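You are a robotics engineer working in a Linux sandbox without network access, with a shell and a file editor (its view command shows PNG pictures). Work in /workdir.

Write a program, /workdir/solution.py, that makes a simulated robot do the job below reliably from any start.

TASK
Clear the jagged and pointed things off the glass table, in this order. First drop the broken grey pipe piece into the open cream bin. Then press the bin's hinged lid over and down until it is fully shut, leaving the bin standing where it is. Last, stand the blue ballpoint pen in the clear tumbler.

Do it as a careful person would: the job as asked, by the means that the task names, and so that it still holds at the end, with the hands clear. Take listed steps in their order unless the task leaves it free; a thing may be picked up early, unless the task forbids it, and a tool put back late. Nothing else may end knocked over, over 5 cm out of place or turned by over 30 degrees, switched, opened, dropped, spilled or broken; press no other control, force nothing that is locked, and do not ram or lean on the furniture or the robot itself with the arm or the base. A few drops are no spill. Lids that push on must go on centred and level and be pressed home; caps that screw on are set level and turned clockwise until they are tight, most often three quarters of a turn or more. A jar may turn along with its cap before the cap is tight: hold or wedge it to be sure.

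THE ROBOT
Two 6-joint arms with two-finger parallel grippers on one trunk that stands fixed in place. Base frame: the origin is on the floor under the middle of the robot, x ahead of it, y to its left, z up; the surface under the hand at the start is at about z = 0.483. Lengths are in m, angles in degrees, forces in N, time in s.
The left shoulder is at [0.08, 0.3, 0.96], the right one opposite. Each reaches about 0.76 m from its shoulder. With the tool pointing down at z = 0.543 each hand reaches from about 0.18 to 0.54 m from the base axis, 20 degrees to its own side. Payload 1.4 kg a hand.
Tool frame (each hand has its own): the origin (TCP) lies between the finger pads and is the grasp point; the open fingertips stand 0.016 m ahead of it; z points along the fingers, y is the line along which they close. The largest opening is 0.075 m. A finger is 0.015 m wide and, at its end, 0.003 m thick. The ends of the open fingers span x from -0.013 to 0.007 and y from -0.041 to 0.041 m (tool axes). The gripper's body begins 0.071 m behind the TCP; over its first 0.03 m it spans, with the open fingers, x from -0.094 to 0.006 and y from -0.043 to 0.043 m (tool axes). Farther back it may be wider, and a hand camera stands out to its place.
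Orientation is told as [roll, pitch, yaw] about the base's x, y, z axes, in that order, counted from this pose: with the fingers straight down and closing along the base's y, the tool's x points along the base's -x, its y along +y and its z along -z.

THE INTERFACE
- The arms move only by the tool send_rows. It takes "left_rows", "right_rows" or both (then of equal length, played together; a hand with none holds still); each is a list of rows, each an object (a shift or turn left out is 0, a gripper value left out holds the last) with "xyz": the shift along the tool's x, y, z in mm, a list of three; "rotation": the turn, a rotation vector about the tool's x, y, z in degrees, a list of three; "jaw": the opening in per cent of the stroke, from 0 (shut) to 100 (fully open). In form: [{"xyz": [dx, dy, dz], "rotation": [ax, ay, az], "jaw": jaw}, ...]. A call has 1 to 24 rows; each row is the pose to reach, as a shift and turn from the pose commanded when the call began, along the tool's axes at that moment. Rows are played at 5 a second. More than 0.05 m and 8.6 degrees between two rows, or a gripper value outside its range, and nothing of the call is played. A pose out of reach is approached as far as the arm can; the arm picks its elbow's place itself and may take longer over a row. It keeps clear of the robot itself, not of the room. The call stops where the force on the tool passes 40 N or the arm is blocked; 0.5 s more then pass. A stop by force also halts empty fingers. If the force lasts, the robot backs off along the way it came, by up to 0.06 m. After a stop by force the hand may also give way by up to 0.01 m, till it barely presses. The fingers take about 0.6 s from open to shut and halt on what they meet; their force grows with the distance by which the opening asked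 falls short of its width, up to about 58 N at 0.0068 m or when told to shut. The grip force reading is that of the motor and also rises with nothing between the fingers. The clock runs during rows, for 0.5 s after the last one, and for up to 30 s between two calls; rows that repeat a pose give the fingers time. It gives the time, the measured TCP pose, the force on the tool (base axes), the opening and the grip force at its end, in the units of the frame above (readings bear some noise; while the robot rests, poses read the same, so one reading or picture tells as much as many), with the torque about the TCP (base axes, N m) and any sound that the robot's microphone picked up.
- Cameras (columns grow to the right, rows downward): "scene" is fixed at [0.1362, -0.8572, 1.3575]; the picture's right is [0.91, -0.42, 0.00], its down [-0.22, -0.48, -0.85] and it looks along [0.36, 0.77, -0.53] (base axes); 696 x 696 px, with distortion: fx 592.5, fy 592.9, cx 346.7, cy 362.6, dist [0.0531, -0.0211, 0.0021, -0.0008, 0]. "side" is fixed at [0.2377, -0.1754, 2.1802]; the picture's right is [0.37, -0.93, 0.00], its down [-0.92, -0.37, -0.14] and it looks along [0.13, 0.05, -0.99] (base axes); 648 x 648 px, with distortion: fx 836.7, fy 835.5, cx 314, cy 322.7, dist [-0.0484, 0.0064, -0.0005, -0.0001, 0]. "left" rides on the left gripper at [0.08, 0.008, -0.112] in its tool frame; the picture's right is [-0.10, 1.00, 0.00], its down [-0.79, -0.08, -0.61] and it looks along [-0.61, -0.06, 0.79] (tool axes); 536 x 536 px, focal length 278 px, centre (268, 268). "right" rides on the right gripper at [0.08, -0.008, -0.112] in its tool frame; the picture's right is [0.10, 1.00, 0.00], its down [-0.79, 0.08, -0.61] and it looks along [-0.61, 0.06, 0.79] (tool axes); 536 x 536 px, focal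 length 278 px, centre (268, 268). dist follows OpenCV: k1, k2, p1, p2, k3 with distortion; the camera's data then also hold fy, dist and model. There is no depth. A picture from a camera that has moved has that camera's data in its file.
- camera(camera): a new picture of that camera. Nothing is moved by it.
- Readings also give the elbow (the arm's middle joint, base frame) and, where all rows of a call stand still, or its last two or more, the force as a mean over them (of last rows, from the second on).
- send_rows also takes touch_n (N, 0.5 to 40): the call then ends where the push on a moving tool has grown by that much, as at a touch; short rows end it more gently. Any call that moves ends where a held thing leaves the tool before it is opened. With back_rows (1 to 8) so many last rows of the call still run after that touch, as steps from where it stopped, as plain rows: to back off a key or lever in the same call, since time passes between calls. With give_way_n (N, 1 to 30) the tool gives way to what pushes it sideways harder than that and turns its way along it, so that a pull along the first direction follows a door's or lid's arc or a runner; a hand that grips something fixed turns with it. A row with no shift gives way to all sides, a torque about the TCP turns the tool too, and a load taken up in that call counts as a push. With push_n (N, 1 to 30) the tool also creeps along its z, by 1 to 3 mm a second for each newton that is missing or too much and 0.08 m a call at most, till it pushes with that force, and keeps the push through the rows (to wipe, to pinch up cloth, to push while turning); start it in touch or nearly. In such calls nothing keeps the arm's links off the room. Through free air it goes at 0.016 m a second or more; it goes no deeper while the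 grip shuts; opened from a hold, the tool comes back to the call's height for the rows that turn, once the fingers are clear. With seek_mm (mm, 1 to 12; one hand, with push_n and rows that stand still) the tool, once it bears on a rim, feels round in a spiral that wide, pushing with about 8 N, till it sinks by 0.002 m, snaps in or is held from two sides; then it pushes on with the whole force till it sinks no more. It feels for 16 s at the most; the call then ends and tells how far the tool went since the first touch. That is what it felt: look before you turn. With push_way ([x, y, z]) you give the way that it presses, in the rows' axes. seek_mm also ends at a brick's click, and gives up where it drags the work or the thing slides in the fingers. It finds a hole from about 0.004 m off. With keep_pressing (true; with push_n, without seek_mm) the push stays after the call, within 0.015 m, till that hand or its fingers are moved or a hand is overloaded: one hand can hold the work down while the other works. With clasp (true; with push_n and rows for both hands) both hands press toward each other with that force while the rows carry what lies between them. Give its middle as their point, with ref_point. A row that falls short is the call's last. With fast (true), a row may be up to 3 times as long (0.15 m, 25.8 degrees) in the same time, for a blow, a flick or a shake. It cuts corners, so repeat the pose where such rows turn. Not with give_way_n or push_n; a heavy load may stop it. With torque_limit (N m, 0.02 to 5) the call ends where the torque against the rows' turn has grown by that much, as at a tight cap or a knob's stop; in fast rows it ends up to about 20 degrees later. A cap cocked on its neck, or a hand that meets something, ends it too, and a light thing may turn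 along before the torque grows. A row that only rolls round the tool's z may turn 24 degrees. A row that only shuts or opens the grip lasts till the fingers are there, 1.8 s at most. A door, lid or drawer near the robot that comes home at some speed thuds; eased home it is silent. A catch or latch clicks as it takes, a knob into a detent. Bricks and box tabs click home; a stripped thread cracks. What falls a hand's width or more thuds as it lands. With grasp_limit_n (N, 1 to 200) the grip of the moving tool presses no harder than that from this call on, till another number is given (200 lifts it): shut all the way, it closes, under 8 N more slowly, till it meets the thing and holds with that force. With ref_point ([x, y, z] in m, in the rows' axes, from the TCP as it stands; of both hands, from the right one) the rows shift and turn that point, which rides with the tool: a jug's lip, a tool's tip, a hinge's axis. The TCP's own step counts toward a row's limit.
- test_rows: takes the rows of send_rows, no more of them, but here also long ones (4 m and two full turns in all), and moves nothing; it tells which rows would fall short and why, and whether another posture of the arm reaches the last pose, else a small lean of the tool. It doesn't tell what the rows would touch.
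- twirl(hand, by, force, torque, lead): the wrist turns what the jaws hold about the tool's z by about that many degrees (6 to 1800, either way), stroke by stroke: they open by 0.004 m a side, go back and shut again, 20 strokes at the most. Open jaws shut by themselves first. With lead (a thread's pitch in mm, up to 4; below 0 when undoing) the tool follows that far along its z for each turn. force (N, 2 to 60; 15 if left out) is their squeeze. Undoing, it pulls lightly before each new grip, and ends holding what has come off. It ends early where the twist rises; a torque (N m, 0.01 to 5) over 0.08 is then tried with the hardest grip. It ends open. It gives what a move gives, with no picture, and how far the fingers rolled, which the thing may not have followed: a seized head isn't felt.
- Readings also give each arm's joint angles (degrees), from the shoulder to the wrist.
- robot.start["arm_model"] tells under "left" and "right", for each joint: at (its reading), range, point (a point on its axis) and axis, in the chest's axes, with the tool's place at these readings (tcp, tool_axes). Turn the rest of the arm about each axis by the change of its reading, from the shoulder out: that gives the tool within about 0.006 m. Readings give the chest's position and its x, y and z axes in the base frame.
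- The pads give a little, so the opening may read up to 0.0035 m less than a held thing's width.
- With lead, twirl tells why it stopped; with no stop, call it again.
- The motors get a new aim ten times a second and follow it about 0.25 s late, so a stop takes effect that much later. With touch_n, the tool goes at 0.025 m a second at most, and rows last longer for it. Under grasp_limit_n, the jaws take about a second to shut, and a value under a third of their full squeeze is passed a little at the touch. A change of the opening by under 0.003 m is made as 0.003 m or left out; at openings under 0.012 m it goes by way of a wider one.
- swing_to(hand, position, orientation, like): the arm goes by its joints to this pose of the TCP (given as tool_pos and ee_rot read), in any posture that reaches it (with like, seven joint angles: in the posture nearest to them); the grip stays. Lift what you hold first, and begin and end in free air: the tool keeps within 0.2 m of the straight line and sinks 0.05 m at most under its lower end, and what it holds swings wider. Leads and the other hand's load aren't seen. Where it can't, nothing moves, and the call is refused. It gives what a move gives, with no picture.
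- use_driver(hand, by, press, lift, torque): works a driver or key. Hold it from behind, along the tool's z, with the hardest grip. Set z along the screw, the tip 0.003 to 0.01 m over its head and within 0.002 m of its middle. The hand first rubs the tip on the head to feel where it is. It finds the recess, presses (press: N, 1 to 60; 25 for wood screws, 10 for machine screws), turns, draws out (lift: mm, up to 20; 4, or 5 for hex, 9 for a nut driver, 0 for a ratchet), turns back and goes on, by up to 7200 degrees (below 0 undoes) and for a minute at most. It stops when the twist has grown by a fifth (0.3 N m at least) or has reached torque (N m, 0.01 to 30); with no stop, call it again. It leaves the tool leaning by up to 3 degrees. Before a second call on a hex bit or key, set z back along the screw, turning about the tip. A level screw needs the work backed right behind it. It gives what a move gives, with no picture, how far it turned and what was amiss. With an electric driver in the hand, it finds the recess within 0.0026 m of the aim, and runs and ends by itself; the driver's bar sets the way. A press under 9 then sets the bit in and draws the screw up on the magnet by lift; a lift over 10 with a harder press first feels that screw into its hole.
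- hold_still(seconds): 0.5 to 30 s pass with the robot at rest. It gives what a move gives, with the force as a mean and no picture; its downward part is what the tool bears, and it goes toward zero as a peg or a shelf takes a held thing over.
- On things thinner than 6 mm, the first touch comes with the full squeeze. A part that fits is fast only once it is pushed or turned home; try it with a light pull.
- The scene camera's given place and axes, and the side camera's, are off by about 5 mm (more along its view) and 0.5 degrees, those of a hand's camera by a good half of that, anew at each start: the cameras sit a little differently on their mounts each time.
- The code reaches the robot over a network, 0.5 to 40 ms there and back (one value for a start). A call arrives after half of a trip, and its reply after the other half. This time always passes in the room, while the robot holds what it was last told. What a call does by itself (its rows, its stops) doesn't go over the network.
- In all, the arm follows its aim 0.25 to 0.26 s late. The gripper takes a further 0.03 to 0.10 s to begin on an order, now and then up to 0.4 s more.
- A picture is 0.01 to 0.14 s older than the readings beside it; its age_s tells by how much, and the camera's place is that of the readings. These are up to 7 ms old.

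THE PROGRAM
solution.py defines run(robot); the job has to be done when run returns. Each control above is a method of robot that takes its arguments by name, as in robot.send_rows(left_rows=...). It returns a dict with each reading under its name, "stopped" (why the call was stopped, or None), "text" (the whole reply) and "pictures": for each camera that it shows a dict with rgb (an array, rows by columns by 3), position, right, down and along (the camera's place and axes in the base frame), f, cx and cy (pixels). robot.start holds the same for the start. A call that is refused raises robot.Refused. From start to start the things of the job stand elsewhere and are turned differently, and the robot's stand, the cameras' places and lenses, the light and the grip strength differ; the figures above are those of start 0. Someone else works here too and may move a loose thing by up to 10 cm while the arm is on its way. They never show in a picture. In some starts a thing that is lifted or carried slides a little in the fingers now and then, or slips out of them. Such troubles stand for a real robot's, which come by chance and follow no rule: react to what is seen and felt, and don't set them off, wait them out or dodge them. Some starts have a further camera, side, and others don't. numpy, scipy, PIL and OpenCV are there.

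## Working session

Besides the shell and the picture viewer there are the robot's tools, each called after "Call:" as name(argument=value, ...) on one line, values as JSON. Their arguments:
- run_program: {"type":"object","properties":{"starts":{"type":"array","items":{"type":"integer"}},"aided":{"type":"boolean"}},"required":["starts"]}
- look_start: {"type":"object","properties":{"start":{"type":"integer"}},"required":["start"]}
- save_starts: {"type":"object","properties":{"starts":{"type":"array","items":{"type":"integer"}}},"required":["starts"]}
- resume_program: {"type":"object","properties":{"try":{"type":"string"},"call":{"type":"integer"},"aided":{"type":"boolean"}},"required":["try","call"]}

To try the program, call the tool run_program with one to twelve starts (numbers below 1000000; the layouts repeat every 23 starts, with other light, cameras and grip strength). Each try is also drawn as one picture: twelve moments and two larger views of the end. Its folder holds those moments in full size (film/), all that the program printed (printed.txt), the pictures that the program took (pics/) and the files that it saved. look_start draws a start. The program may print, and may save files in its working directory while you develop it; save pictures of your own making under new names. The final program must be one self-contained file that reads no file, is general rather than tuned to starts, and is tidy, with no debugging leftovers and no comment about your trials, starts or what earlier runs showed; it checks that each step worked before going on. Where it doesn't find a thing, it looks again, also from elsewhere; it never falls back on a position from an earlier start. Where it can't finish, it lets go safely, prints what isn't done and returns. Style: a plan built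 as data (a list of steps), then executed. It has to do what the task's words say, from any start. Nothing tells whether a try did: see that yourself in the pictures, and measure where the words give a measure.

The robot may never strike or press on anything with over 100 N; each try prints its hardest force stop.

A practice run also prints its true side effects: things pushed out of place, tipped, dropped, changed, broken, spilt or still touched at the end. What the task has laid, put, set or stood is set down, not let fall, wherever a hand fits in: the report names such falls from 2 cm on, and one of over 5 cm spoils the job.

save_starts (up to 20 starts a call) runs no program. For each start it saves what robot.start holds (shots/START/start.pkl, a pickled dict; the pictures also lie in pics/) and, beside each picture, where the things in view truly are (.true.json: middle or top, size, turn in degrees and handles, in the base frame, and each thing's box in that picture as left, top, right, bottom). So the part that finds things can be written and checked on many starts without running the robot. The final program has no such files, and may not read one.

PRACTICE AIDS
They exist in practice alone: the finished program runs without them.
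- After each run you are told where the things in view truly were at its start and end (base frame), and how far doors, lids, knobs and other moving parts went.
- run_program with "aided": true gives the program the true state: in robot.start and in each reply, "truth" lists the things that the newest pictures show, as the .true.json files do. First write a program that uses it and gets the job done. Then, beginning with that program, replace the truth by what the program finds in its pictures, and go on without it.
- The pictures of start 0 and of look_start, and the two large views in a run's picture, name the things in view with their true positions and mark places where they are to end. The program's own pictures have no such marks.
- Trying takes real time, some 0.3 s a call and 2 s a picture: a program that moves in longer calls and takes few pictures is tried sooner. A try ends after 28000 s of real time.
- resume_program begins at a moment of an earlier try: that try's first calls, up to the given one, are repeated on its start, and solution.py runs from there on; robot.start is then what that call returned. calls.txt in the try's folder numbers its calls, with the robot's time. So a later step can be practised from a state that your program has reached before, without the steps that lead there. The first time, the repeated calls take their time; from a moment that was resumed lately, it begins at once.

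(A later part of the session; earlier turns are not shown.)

View /workdir/dev/m3.jpg

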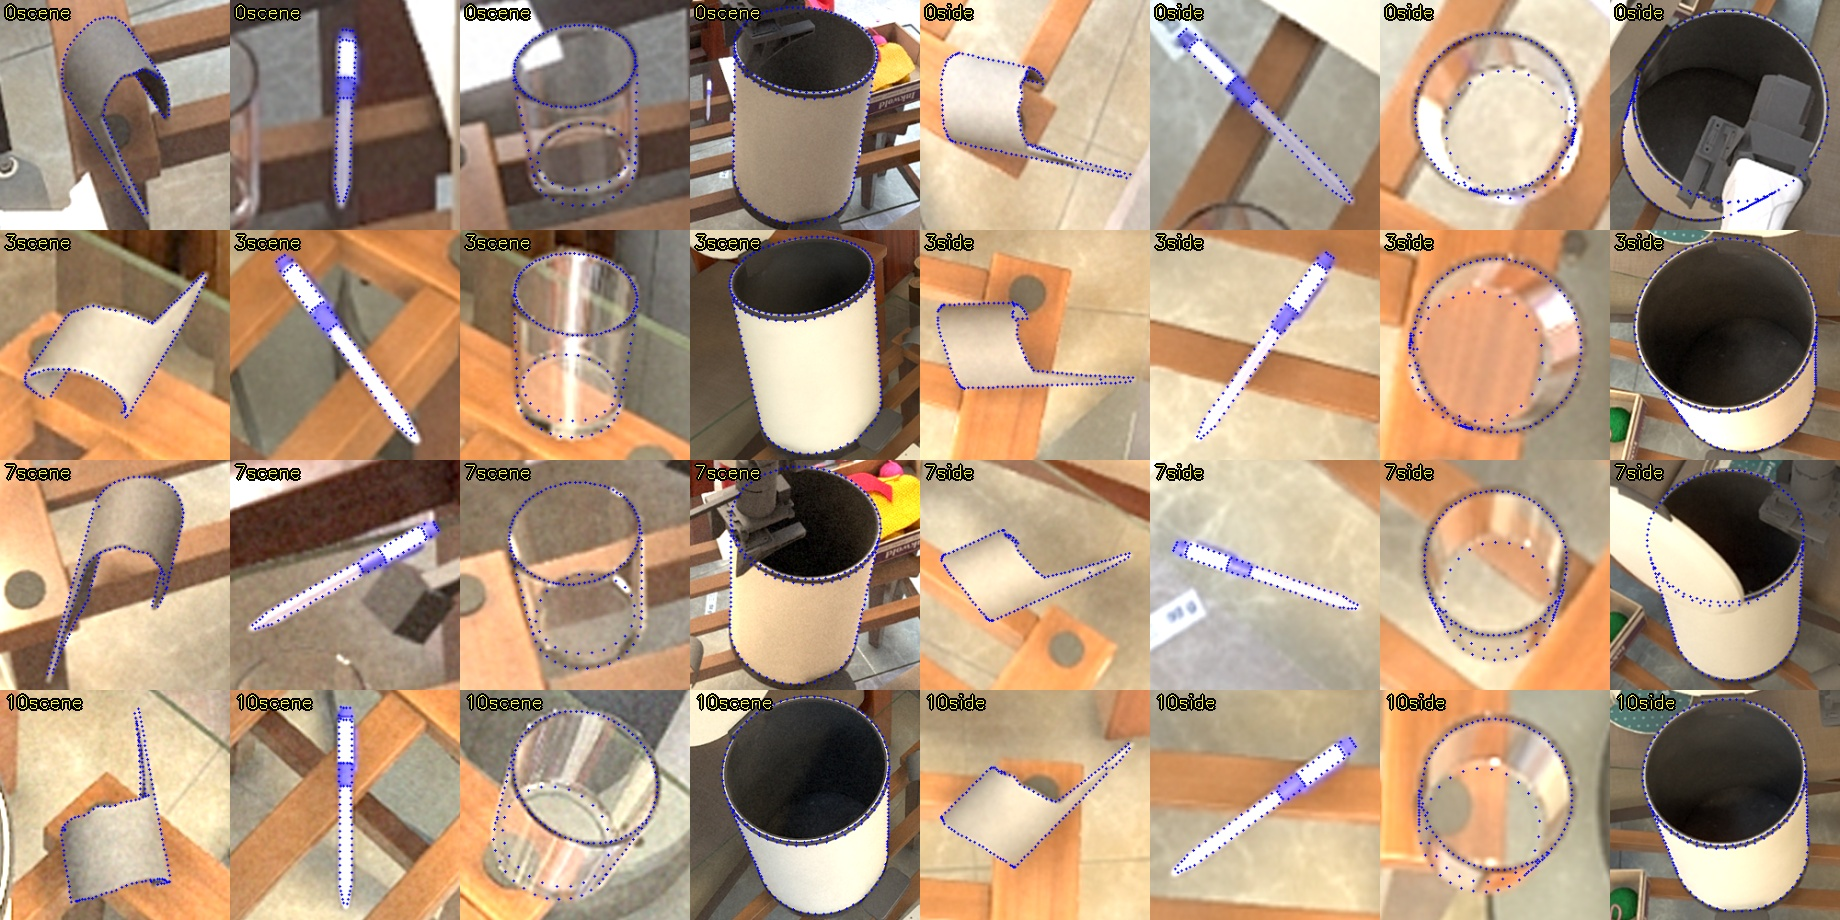

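```bash
cd /workdir; ls -la . src dev; cat src/10_head.py src/20_kin.py
```

```text
.:
total 52
drwxr-xr-x  8 agent agent  4096 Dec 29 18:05 .
drwxr-xr-x 22 root  root   4096 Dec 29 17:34 ..
drwxr-xr-x  2 agent agent  4096 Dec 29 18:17 dev
drwxr-xr-x  2 agent agent  4096 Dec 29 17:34 pics
drwxr-xr-x  6 agent agent  4096 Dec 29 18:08 runs
drwxr-xr-x 25 agent agent  4096 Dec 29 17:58 shots
-rw-r--r--  1 agent agent 19167 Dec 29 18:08 solution.py
drwxr-xr-x  2 agent agent  4096 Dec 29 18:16 src
drwxr-xr-x  3 agent agent  4096 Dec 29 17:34 start0

dev:
total 49088
drwxr-xr-x 2 agent agent     4096 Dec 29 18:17 .
drwxr-xr-x 8 agent agent     4096 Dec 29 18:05 ..
-rw-r--r-- 1 agent agent     2340 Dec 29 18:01 base0.py
-rw-r--r-- 1 agent agent     1178 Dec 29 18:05 bin_geo.py
-rw-r--r-- 1 agent agent      261 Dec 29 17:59 common.py
-rw-r--r-- 1 agent agent      389 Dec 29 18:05 dbg.py
-rw-r--r-- 1 agent agent     1866 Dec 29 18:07 exp_lid.py
-rw-r--r-- 1 agent agent     2146 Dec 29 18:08 exp_view.py
-rw-r--r-- 1 agent agent     1530 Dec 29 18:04 geo.py
-rw-r--r-- 1 agent agent     3359 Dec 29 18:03 kin0.py
-rw-r--r-- 1 agent agent    17021 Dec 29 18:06 lib1.py
-rw-r--r-- 1 agent agent   615619 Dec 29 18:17 m3.jpg
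-rwxr-xr-x 1 agent agent       71 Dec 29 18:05 mk.sh
-rw-r--r-- 1 agent agent      811 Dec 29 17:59 mont.py
-rw-r--r-- 1 agent agent 37425895 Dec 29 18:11 pipe_init.pkl
-rw-r--r-- 1 agent agent 12124269 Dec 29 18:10 pipe_items.pkl
-rw-r--r-- 1 agent agent     5271 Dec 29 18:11 shape.py
-rw-r--r-- 1 agent agent     4431 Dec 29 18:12 shape2.py
-rw-r--r-- 1 agent agent     1768 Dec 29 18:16 vt.py

src:
total 48
drwxr-xr-x 2 agent agent  4096 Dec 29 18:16 .
drwxr-xr-x 8 agent agent  4096 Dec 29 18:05 ..
-rw-r--r-- 1 agent agent  3092 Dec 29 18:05 10_head.py
-rw-r--r-- 1 agent agent  8593 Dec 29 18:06 20_kin.py
-rw-r--r-- 1 agent agent  3769 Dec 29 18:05 30_arm.py
-rw-r--r-- 1 agent agent 11019 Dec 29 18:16 40_vision.py
-rw-r--r-- 1 agent agent  8172 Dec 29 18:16 50_shapes.py
"""Drop the broken pipe piece in the bin, shut the bin's lid, stand the pen in the tumbler."""
import itertools
import math
from dataclasses import dataclass, replace

import cv2
import numpy as np
from scipy import ndimage, optimize
from scipy.spatial.transform import Rotation

UP = np.array([0.0, 0.0, 1.0])
TOOL_DOWN = np.diag([-1.0, 1.0, -1.0])
TABLE = 0.483
STROKE = 0.075
FINGERTIP = 0.016


class Trouble(Exception):
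    """A step did not work out; it may be tried again."""


# ---------------------------------------------------------------- geometry

def unit(v):
    v = np.asarray(v, float)
    return v / np.linalg.norm(v, axis=-1, keepdims=True)


def heading(degrees):
    a = np.radians(degrees)
    return np.stack([np.cos(a), np.sin(a), 0 * a], -1)


def bearing(v):
    return math.degrees(math.atan2(v[1], v[0]))


def turn(rotation_vector):
    return Rotation.from_rotvec(np.radians(rotation_vector)).as_matrix()


def turn_of(matrix):
    return np.degrees(Rotation.from_matrix(matrix).as_rotvec())


def axes_from(y, z):
    """Axes (as columns) with this z and with y as near to the given one as may be."""
    z = unit(z)
    x = unit(np.cross(y, z))
    return np.stack([x, np.cross(z, x), z], -1)


def dot(a, b):
    return (a * b).sum(-1)


@dataclass
class Pose:
    p: np.ndarray
    R: np.ndarray

    def __matmul__(self, other):
        return Pose(self.p + self.R @ other.p, self.R @ other.R)

    def inverse(self):
        return Pose(-self.R.T @ self.p, self.R.T)

    def place(self, points):
        return self.p + np.asarray(points) @ self.R.T

    def shifted(self, by):
        return Pose(self.p + by, self.R)

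    def line_to(self, goal, step, angle_step):
        """Poses from just after this one up to the goal."""
        w = turn_of(self.R.T @ goal.R)
        n = max(1, math.ceil(max(np.linalg.norm(goal.p - self.p) / step, np.linalg.norm(w) / angle_step)))
        return [Pose(self.p + (goal.p - self.p) * k / n, self.R @ turn(w * k / n)) for k in range(1, n + 1)]


def rounded_distance(*beyond):
    """Signed distance to a solid, from how far a point lies beyond each pair of its faces."""
    beyond = np.stack(beyond)
    return np.linalg.norm(np.maximum(beyond, 0), axis=0) + np.minimum(beyond.max(0), 0)


def cylinder(centre, axis, radius, half_length):
    def distance(points):
        d = points - centre
        along = d @ axis
        across = np.sqrt(np.maximum(dot(d, d) - along ** 2, 0))
        return rounded_distance(across - radius, np.abs(along) - half_length)
    return distance


def box(centre, half_size, axes=np.eye(3)):
    def distance(points):
        return rounded_distance(*np.moveaxis(np.abs((points - centre) @ axes) - half_size, -1, 0))
    return distance


def balls(centres, radii):
    def distance(points):
        return (np.linalg.norm(points[..., None, :] - centres, axis=-1) - radii).min(-1)
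    return distance


def segment_distance(points, a, b):
    t = np.clip(dot(points - a, b - a) / dot(b - a, b - a), 0, 1)
    return np.linalg.norm(points - a - t[..., None] * (b - a), axis=-1)


# ---------------------------------------------------------------- the arm's shape and paths

TRUNK = [box([0.01, 0, 0.822], [0.15, 0.435, 0.036]), cylinder([0, 0, 0.4], UP, 0.11, 0.4),
         cylinder([-0.03, 0, 1.4], UP, 0.06, 0.55)]
FINGER_BALLS = 6


def hand_balls(opening):
    """Balls (x, y, z, radius in the tool frame) that cover the hand; the fingers' ends come first."""
    h = opening / 2
    finger = [(-0.003, h + 0.002, 0.010, 0.006), (-0.003, h + 0.005, -0.002, 0.009), (-0.005, h + 0.010, -0.018, 0.014),
              (-0.006, h + 0.020, -0.038, 0.018)]
    finger += [(x, y, z, r) for x in (-0.030, -0.056, -0.082)
               for y, z, r in ((max(h + 0.022, 0.04), -0.052, 0.017), (0.03, -0.062, 0.02))]
    body = [(-0.015, 0, -0.068, 0.022), (-0.08, 0, -0.075, 0.024), (-0.0435, 0, -0.1, 0.033),
            (-0.0435, 0, -0.135, 0.033), (0.015, 0, -0.122, 0.012), (0.045, 0, -0.12, 0.014), (0.086, 0, -0.12, 0.026)]
    return np.array([(x, s * y, z, r) for x, y, z, r in finger for s in (-1, 1)] + body)


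class Linkage:
    """Closed-form kinematics of one arm. A posture is six angles: swing, shoulder, elbow, wrist pitch, yaw, roll."""

    def __init__(self, start, side):
        model = start['arm_model'][side]
        chest = np.array(start['chest position'])
        at = np.array(model['point']) + chest
        yaw_axis = np.array(model['axis'][5])
        wrist = at[5] + yaw_axis * ((at[6] - at[5]) @ yaw_axis)
        self.foot = np.array([*at[0, :2], at[1, 2]])
        self.offset = np.linalg.norm(at[1] - self.foot)
        self.upper, self.fore = np.linalg.norm(at[3] - at[1]), np.linalg.norm(at[4] - at[3])
        self.neck = np.linalg.norm(wrist - at[4])
        self.wrist = np.array(model['tool_axes']) @ (wrist - chest - model['tcp'])
        crook = model['at'][3] - math.degrees(math.acos(unit(at[3] - at[1]) @ unit(at[4] - at[3])))
        self.crook = math.radians(crook)
        ranges = np.array(model['range'])[[0, 1, 3, 4, 5, 6]] - np.array([0, 0, crook, -crook, 90, 0])[:, None]
        self.low = np.maximum(ranges[:, 0] + 6, [-100, -70, 14, -180, -75, -180])
        self.high = np.minimum(ranges[:, 1] - 6, [100, 180, 150, 180, 75, 180])

    def forward(self, q):
        """Tool places, tool axes and the joints' places and directions, for an array of postures."""
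        swing, shoulder, elbow, pitch, yaw, roll = np.radians(np.atleast_2d(q)).T[..., None]
        out = heading(np.degrees(swing[:, 0]))
        side = np.cross(UP, out)

        def leaning(angle):
            return np.sin(angle) * out + np.cos(angle) * UP

        fore = shoulder + elbow
        neck, front = leaning(fore + pitch), leaning(fore + pitch - np.pi / 2)
        s = self.foot + self.offset * out
        e = s + self.upper * leaning(shoulder)
        j = e + self.fore * leaning(fore)
        w = j + self.neck * neck
        z = np.cos(yaw) * neck + np.sin(yaw) * side
        y0 = np.cross(front, z)
        x = -np.cos(roll) * front + np.sin(roll) * y0
        axes = np.stack([x, np.cross(z, x), z], -1)
        knuckle = e + 0.06 * leaning(fore + self.crook - np.pi / 2)
        return w - axes @ self.wrist, axes, (s, e, knuckle, j, w, front)

    def pose(self, q):
        p, axes, _ = self.forward(q)
        return Pose(p[0], axes[0])

    def inverse(self, p, axes):
        """Postures for arrays of tool places and axes."""
        p, axes = np.atleast_2d(p), np.reshape(axes, (-1, 3, 3))
        w = p + axes @ self.wrist - self.foot
        swing = np.arctan2(w[:, 1], w[:, 0])
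        out = heading(np.degrees(swing))
        z = axes[:, :, 2]
        pitch = np.arctan2(dot(z, out), z[:, 2]) % (2 * np.pi)
        front = -np.cos(pitch)[:, None] * out + np.sin(pitch)[:, None] * UP
        r = dot(w, out) - self.offset - self.neck * np.sin(pitch)
        h = w[:, 2] - self.neck * np.cos(pitch)
        elbow = np.arccos(np.clip((r * r + h * h - self.upper ** 2 - self.fore ** 2) / (2 * self.upper * self.fore), -1, 1))
        shoulder = np.arctan2(r, h) - np.arctan2(self.fore * np.sin(elbow), self.upper + self.fore * np.cos(elbow))
        yaw = np.arcsin(np.clip(dot(z, np.cross(UP, out)), -1, 1))
        roll = np.arctan2(dot(axes[:, :, 1], front), -dot(axes[:, :, 0], front))
        return np.degrees(np.stack([swing, shoulder, elbow, pitch - shoulder - elbow, yaw, roll], 1))

    def postures(self, poses):
        return self.inverse(np.array([a.p for a in poses]), np.array([a.R for a in poses]))

    def slack(self, q):
        """Degrees left to the nearest joint limit."""
        return np.minimum(q - self.low, self.high - q).min(-1)

    def balls(self, q, hand):
        """Centres and radii of balls over the hand and the links, and the hand's distance from the links."""
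        p, axes, (s, e, knuckle, j, w, front) = self.forward(q)
        held = p[:, None] + hand[:, :3] @ axes.transpose(0, 2, 1)
        links = [(w, 0.036), (w + 0.062 * front, 0.047), ((w + j) / 2, 0.04), (j, 0.046), (e, 0.055)]
        links += [(j + (knuckle - j) * t, 0.044) for t in (0.2, 0.4, 0.6, 0.8, 1.0)]
        links += [(e + (s - e) * t, 0.044) for t in (0.25, 0.5)]
        own = np.minimum(segment_distance(held, s[:, None], e[:, None]) - 0.04,
                         segment_distance(held, self.foot, self.foot - 0.1 * UP) - 0.055)
        own = np.minimum(own, segment_distance(held, knuckle[:, None], j[:, None]) - 0.035)
        centres = np.concatenate([held, np.stack([c for c, _ in links], 1)], 1)
        return centres, np.r_[hand[:, 3], [r for _, r in links]], (own - hand[:, 3]).min(1)


@dataclass
class Space:
    """The room that an arm has: what stands in it and what the hand holds."""
    linkage: Linkage
    solids: list
    hand: np.ndarray
    free_of_table: tuple = ()

    def clearance(self, q):
        """Least distance of the arm from anything; below zero where a joint is beyond its range."""
        q = np.atleast_2d(q)
        centres, radii, own = self.linkage.balls(q, self.hand)
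        gap = centres[..., 2] - TABLE
        gap[:, list(self.free_of_table)] = 1.0
        for solid in self.solids + TRUNK:
            gap = np.minimum(gap, solid(centres))
        least = np.minimum((gap - radii).min(1), own + 0.005)
        slack = self.linkage.slack(q)
        return np.where(slack < 0, np.minimum(least, 0) + 0.002 * slack, least)

    def path(self, start, goal, margin=0.035):
        """Postures that lead from start to goal with the margin kept, or None."""
        weight = np.array([1, 1, 1, 0.6, 0.5, 0.3])
        rng = np.random.default_rng(0)

        def far(a, b):
            return np.linalg.norm((a - b) * weight, axis=-1)

        ends = self.clearance([start, goal]) - 0.004

        def free(a, b):
            q = np.linspace(a, b, int(far(a, b) / 1.2) + 2)
            need = np.minimum(ends[0] + 0.0006 * far(q, start), ends[1] + 0.0006 * far(q, goal))
            return bool((self.clearance(q) >= np.minimum(need, margin)).all())

        def grow(tree, target):
            nodes, parents = tree
            near = int(np.argmin(far(np.array(nodes), target)))
            while True:
                left = far(nodes[near], target)
                step = target if left < 12 else nodes[near] + (target - nodes[near]) * 12 / left
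                if not free(nodes[near], step):
                    return near, False
                nodes.append(step)
                parents.append(near)
                near = len(nodes) - 1
                if left < 12:
                    return near, True

        def branch(tree, node):
            return [] if node is None else branch(tree, tree[1][node]) + [tree[0][node]]

        if free(start, goal):
            return [start, goal]
        trees = [([start], [None]), ([goal], [None])]
        low = np.maximum(np.minimum(start, goal) - 45, self.linkage.low)
        high = np.minimum(np.maximum(start, goal) + 45, self.linkage.high)
        for k in range(1500):
            a, b = trees[k % 2], trees[1 - k % 2]
            tip, _ = grow(a, rng.uniform(low, high))
            meet, met = grow(b, a[0][tip])
            if met:
                way = branch(a, tip) + branch(b, meet)[::-1][1:]
                way = way if k % 2 == 0 else way[::-1]
                break
        else:
            return None
        for _ in range(120):
            i, j = np.sort(rng.integers(0, len(way) - 1, 2))
            a, b = (way[n] + (way[n + 1] - way[n]) * rng.random() for n in (i, j))
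            if i < j and free(a, b):
                way = way[:i + 1] + [a, b] + way[j + 1:]
        return way
```

```bash
cd /workdir; cat src/30_arm.py src/40_vision.py
```

```text
# ---------------------------------------------------------------- moving an arm

class Arm:
    """One arm: its last readings, the pose that it was last told, and its moves."""

    def __init__(self, robot, side):
        self.robot, self.side = robot, side
        self.linkage = Linkage(robot.start, side)
        self.load = np.zeros((0, 4))
        self.read(robot.start)
        self.told = self.pose
        self.jaw = STROKE

    def read(self, reply):
        tilt = Rotation.from_euler('xyz', reply[self.side + '_ee_rot'], degrees=True).as_matrix()
        self.pose = Pose(np.array(reply[self.side + '_tool_pos']), tilt @ TOOL_DOWN)
        self.opening = reply[self.side + '_opening']
        self.force = np.array(reply[self.side + '_contact_force'])
        self.reply = reply

    @property
    def posture(self):
        return self.linkage.postures([self.told])[0]

    def shape(self, opening=None):
        return np.vstack([hand_balls(self.opening if opening is None else opening), self.load])

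    def solid(self):
        centres, radii, _ = self.linkage.balls(self.posture, self.shape())
        return balls(centres[0], radii)

    def play(self, poses, jaw=None, **options):
        """Runs through the poses. Gives why the arm was stopped, or None."""
        if jaw is not None:
            self.jaw = jaw
        for first in range(0, len(poses), 24):
            part = poses[first:first + 24]
            steps = [self.told.inverse() @ pose for pose in part]
            rows = [{'xyz': (1000 * s.p).tolist(), 'rotation': turn_of(s.R).tolist()} for s in steps]
            if jaw is not None:
                rows = [dict(row, jaw=100 * jaw / STROKE) for row in rows]
            self.read(self.robot.send_rows(**{self.side + '_rows': rows}, **options))
            stopped = self.reply['stopped']
            astray = np.linalg.norm(self.pose.p - part[-1].p) > 0.03
            self.told = self.pose if stopped else part[-1]
            DBG('play', self.side, len(part), 'p', self.pose.p, 'err', np.round(1000 * (self.pose.p - part[-1].p), 1), np.round(turn_of(self.pose.R @ part[-1].R.T), 1), 'F', self.force, 'o', self.opening, stopped, extra(self.reply))
            if stopped or astray:
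                return stopped or 'fell short'
        return None

    def line(self, goal, step=0.02, **options):
        return self.play(self.told.line_to(goal, step, 250 * step), **options)

    def grip(self, opening, **options):
        self.play([self.told] * 2, jaw=opening, **options)

    def settle(self, goal, within=0.0015):
        """Tells the arm a pose that makes up for its sag, till it reads the goal."""
        for _ in range(3):
            miss = goal.p - self.pose.p
            if np.linalg.norm(miss) < within:
                break
            if self.line(Pose(self.told.p + 0.8 * miss, self.told.R)):
                break

    def follow(self, way, step=0.03):
        """Runs along a chain of postures, slowly at both ends."""
        dense = np.vstack([np.linspace(a, b, int(np.abs(b - a).max() * 4) + 2) for a, b in zip(way, way[1:])])
        p, axes, _ = self.linkage.forward(dense)
        turned = np.degrees(Rotation.from_matrix(axes[:-1].transpose(0, 2, 1) @ axes[1:]).magnitude())
        cost = np.maximum.reduce([np.linalg.norm(np.diff(p, axis=0), axis=1) / step, turned / (230 * step),
                                  np.abs(np.diff(dense, axis=0)).max(1) / (230 * step)])
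        total = np.r_[0, np.cumsum(cost)]
        n = math.ceil(total[-1]) + 1
        marks = (np.r_[np.arange(n - 1) + 0.5, n - 1] / max(n - 1, 1)) * total[-1] if n > 1 else total[-1:]
        picks = np.minimum(np.searchsorted(total, marks), len(dense) - 1)
        return self.play([Pose(p[k], axes[k]) for k in picks])


# ---------------------------------------------------------------- pictures

EDGE_WAYS = 12
CHANCE = 0.3


def ramp(x, zero, one):
    return np.clip((x - zero) / (one - zero), 0, 1).astype(np.float32)


def blur(image, sigma):
    return cv2.GaussianBlur(image, (0, 0), sigma)


class View:
    """An undistorted picture with maps of its edges and colours.

    The doubt tells how far the camera may be from its given place (m) and axes (degrees).
    """

    def __init__(self, picture, doubt):
        self.eye = Pose(np.array(picture['position']), np.stack([picture[k] for k in ('right', 'down', 'along')], 1))
        self.doubt = doubt
        self.focal = np.array([picture['f'], picture.get('fy', picture['f'])])
        self.centre = np.array([picture['cx'], picture['cy']]) - 0.5
        rgb = np.asarray(picture['rgb'], np.float32)
        if picture.get('dist') is not None:
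            lens = np.array([[self.focal[0], 0, self.centre[0]], [0, self.focal[1], self.centre[1]], [0, 0, 1]])
            grid = cv2.initUndistortRectifyMap(lens, np.array(picture['dist'], float), None, lens, rgb.shape[1::-1], cv2.CV_32FC1)
            rgb = cv2.remap(rgb, *grid, cv2.INTER_CUBIC, borderMode=cv2.BORDER_REPLICATE).clip(0, 255)
        self.rgb = rgb
        self.size = np.array(rgb.shape[1::-1])
        self.clear = np.zeros(rgb.shape[:2], np.uint8)
        self.clear[3:-3, 3:-3] = 1
        red, green, blue = np.moveaxis(np.log(blur(rgb, 0.7) + 15), -1, 0)
        light = (red + green + blue) / 3
        tones = np.stack([light, 1.2 * (red - blue), 1.2 * (green - (red + blue) / 2)], -1)
        self.slope = [cv2.Sobel(tones, cv2.CV_32F, dx, 1 - dx, scale=1 / 8) for dx in (1, 0)]
        gx, gy = self.slope
        self.steep = np.sqrt(dot(gx, gx) + dot(gy, gy))
        self.faint = max(1.6 * float(np.percentile(self.steep, 30)), 0.008)
        bright = light - np.percentile(light, 50)
        self.maps = {
            'tinted': np.maximum(ramp(np.abs(red - blue - 0.1), 0.35, 0.6), ramp(red - green, 0.2, 0.35)),
            'rough': ramp(blur(self.steep, 1.0), 1.0 * self.faint, 4 * self.faint),
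            'blue': ramp(blue - np.maximum(red, green), 0.1, 0.4),
            'lilac': ramp((red + blue) / 2 - green, 0.0, 0.06) * ramp(red - blue, 0.3, 0.1),
            'pale': ramp(bright, -0.1, 0.4) * ramp(np.abs(red - blue - 0.15), 0.6, 0.4) * ramp(red - green, 0.3, 0.2),
            'dark': ramp(bright, -0.1, -0.6) * ramp(np.abs(red - blue), 0.45, 0.25),
        }
        self.stacks = {}

    def pixels(self, local):
        return local[..., :2] / np.maximum(local[..., 2:], 1e-3) * self.focal + self.centre

    def project(self, points, eye=None):
        eye = eye or self.eye
        return self.pixels((points - eye.p) @ eye.R)

    def hide(self, points, eye=None):
        """Leaves out the part of the picture that a solid with these corners covers."""
        eye = eye or self.eye
        points = points[(points - eye.p) @ eye.R[:, 2] > 0.01]
        if len(points) > 2:
            corners = np.clip(self.project(points, eye), -9000, 9000).astype(np.int32)
            cv2.fillConvexPoly(self.clear, cv2.convexHull(corners), 0)
            self.stacks.clear()

    def sample(self, image, pixels):
        grid = pixels.reshape(len(pixels), -1, 2).astype(np.float32)
        values = cv2.remap(image, grid[..., 0], grid[..., 1], cv2.INTER_LINEAR)
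        return values.reshape(pixels.shape[:-1] + image.shape[2:])

    def edges_across(self, pixels, normals, reach):
        """Offsets along the normals, and for each pixel and offset how surely an edge runs across there."""
        offsets = np.arange(-reach - 0.5, reach + 0.75, 0.5)
        places = pixels[:, None] + offsets[:, None] * normals[:, None]
        gx, gy = (self.sample(g, places) for g in self.slope)
        nx, ny = normals[:, 0, None, None], normals[:, 1, None, None]
        across, along = np.linalg.norm(gx * nx + gy * ny, axis=-1), np.linalg.norm(gy * nx - gx * ny, axis=-1)
        peak = (across[:, 1:-1] >= across[:, 2:]) & (across[:, 1:-1] > across[:, :-2])
        sure = ramp(across, 0.7 * self.faint, 2.5 * self.faint) * ramp(along / (across + 1e-6), 0.7, 0.3)
        return offsets[1:-1], (sure * self.sample(self.clear, places))[:, 1:-1] * peak

    def stack(self, slop):
        """Edge maps for each direction, widened by the slop in pixels, and the colour maps behind them."""
        slop = max(1, round(slop))
        if slop not in self.stacks:
            gx, gy = self.slope
            way = 0.5 * np.arctan2(2 * dot(gx, gy), dot(gx, gx) - dot(gy, gy))
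            sure = ramp(self.steep, 0.7 * self.faint, 2.5 * self.faint) * self.clear
            sure *= ramp(self.steep / (cv2.dilate(self.steep, np.ones((3, 3))) + 1e-6), 0.6, 0.9)
            disc = cv2.getStructuringElement(cv2.MORPH_ELLIPSE, (2 * slop + 1,) * 2)
            layers = []
            for k in range(EDGE_WAYS):
                near = blur(sure * ramp(np.cos(2 * (way - np.pi * k / EDGE_WAYS)), 0.75, 0.93), 0.8)
                near = blur(cv2.dilate(np.minimum(1.6 * near, 1), disc), 0.5 * slop)
                layers.append(near - 0.5 * cv2.blur(near, (10 * slop + 1,) * 2) - 0.5 * CHANCE)
            self.stacks[slop] = np.stack(layers + [blur(m, 0.4 * slop) for m in self.maps.values()]) * self.clear
        return self.stacks[slop]


@dataclass
class Sighting:
    """A thing as found in a picture, with the place of the camera that fits it."""
    score: float
    pose: Pose
    eye: Pose


def edge_pixels(shape, view, pose, eye):
    points, tangents = shape.outline(pose.inverse().place(eye.p))
    pixels = view.project(pose.place(points), eye)
    along = view.project(pose.place(points + 1e-4 * tangents), eye) - pixels
    along /= np.linalg.norm(along, axis=1, keepdims=True) + 1e-9
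    return points, pixels, along[:, ::-1] * [-1, 1]


def rate(shape, view, pose, eye):
    """How well the picture bears the shape out at this pose: about 0 by chance, 1 at best."""
    _, pixels, normals = edge_pixels(shape, view, pose, eye)
    blurred = max(1.0, shape.blur * view.focal[0] / np.linalg.norm(pose.p - eye.p))
    offsets, sure = view.edges_across(pixels, normals, math.ceil(2 * blurred))
    found = (sure * ramp(np.abs(offsets), 2 * blurred, blurred)).max(1)
    score = shape.edge_weight * np.mean((found - CHANCE) * view.sample(view.clear, pixels))
    for name, weight, points in shape.patches(pose.inverse().place(eye.p)):
        pixels = view.project(pose.place(points), eye)
        score += weight * np.mean(view.sample(view.maps[name], pixels) * view.sample(view.clear, pixels))
    return float(score)


ON_TABLE = np.array([0.05, 0.05, 0, 0, 0, 30])


def fit(shape, view, pose, eye=None, slop=0.005, give=ON_TABLE, axes=np.eye(3)):
    """Draws the shape's outline onto the picture's edges.

    The give tells how far the thing may shift along the axes and turn about them; the camera gives by its doubt.
    """
    eye = eye or view.eye
    spread = np.r_[give, [view.doubt[0]] * 3, [view.doubt[1]] * 3]
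    x = np.r_[np.zeros(6), eye.p - view.eye.p, turn_of(eye.R @ view.eye.R.T)] / np.maximum(spread, 1e-9)

    def moved(x):
        d = x * spread
        return (Pose(pose.p + axes @ d[:3], turn(axes @ d[3:6]) @ pose.R),
                Pose(view.eye.p + d[6:9], turn(d[9:]) @ view.eye.R))

    widest = max(1.5, slop * view.focal[0] / np.linalg.norm(pose.p - eye.p))
    for sigma in np.geomspace(widest, 1.0, 10):
        thing, camera = moved(x)
        points, pixels, normals = edge_pixels(shape, view, thing, camera)
        offsets, sure = view.edges_across(pixels, normals, math.ceil(2.5 * sigma))
        sure = sure * np.exp(-0.5 * (offsets / sigma) ** 2)
        miss = sure @ offsets / (sure.sum(1) + 1e-9)
        weight = sure.sum(1) / (sure.sum(1) + 0.3) * 40 / len(points) / (0.5 + 0.3 * sigma ** 2)
        placed = thing.place(points)
        local = (placed - camera.p) @ camera.R
        pull = normals * view.focal / np.maximum(local[:, 2:], 0.01)
        pull = np.c_[pull, -dot(pull, local[:, :2]) / np.maximum(local[:, 2], 0.01)] @ camera.R.T
        slopes = np.c_[pull @ axes, np.radians(np.cross(placed - thing.p, pull)) @ axes,
                       -pull, -np.radians(np.cross(placed - camera.p, pull))] * spread
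        x = x + np.linalg.solve(slopes.T @ (slopes * weight[:, None]) + np.eye(12), slopes.T @ (weight * miss) - x)
    thing, camera = moved(x)
    return Sighting(rate(shape, view, thing, camera) - 0.004 * x[6:] @ x[6:], thing, camera)


def search(shape, view, low, high, yaws, rest, eye=None, step=0.005, keep=10):
    """The best sightings of the shape, lying as it does at rest, with its origin between low and high on the table."""
    eye = eye or view.eye
    middle = np.array([*np.add(low, high) / 2, TABLE])
    stack = view.stack(0.7 * step * view.focal[0] / np.linalg.norm(middle - eye.p))
    tile = step * max(4, round(0.12 * np.linalg.norm(middle - eye.p) / step))
    names = list(view.maps)
    rough = []
    for corner in itertools.product(*(np.arange(a, b + step / 2, tile) for a, b in zip(low, high))):
        spots = np.array([(x, y, TABLE) for x in np.arange(corner[0], min(corner[0] + tile, high[0] + step) - 1e-6, step)
                          for y in np.arange(corner[1], min(corner[1] + tile, high[1] + step) - 1e-6, step)])
        centre = spots.mean(0)
        seen = view.project(spots + rest.p, eye)
        if not ((seen > 0) & (seen < view.size)).all(1).any():
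            continue
        for yaw in yaws:
            pose = Pose(centre, turn(yaw * UP)) @ rest
            points, _, normals = edge_pixels(shape, view, pose, eye)
            points, normals = points[::2], normals[::2]
            ways = np.round(np.arctan2(normals[:, 1], normals[:, 0]) * EDGE_WAYS / np.pi).astype(int) % EDGE_WAYS
            parts = [(ways, shape.edge_weight, points)]
            parts += [(np.full(len(p), EDGE_WAYS + names.index(name)), weight, p)
                      for name, weight, p in shape.patches(pose.inverse().place(eye.p))]
            layers, weights, points = (np.concatenate(c) for c in
                                       zip(*[(n, np.full(len(p), w / len(p)), p) for n, w, p in parts]))
            local = ((pose.place(points) - eye.p) @ eye.R)[None] + ((spots - centre) @ eye.R)[:, None]
            at = np.clip(view.pixels(local) + 0.5, 0, view.size - 1).astype(np.int32)
            scores = stack[layers, at[..., 1], at[..., 0]] @ weights
            rough += [(scores[k], spots[k], yaw) for k in np.argsort(-scores)[:4]]
    picked = []
    for _, spot, yaw in sorted(rough, key=lambda r: -r[0]):
        if all(np.linalg.norm(spot - s) > 2.5 * step or abs((yaw - y + 180) % 360 - 180) > 20 for s, y in picked):
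            picked.append((spot, yaw))
            if len(picked) == keep:
                break
    found = [fit(shape, view, Pose(spot, turn(yaw * UP)) @ rest, eye, step) for spot, yaw in picked]
    return sorted(found, key=lambda s: -s.score)
```

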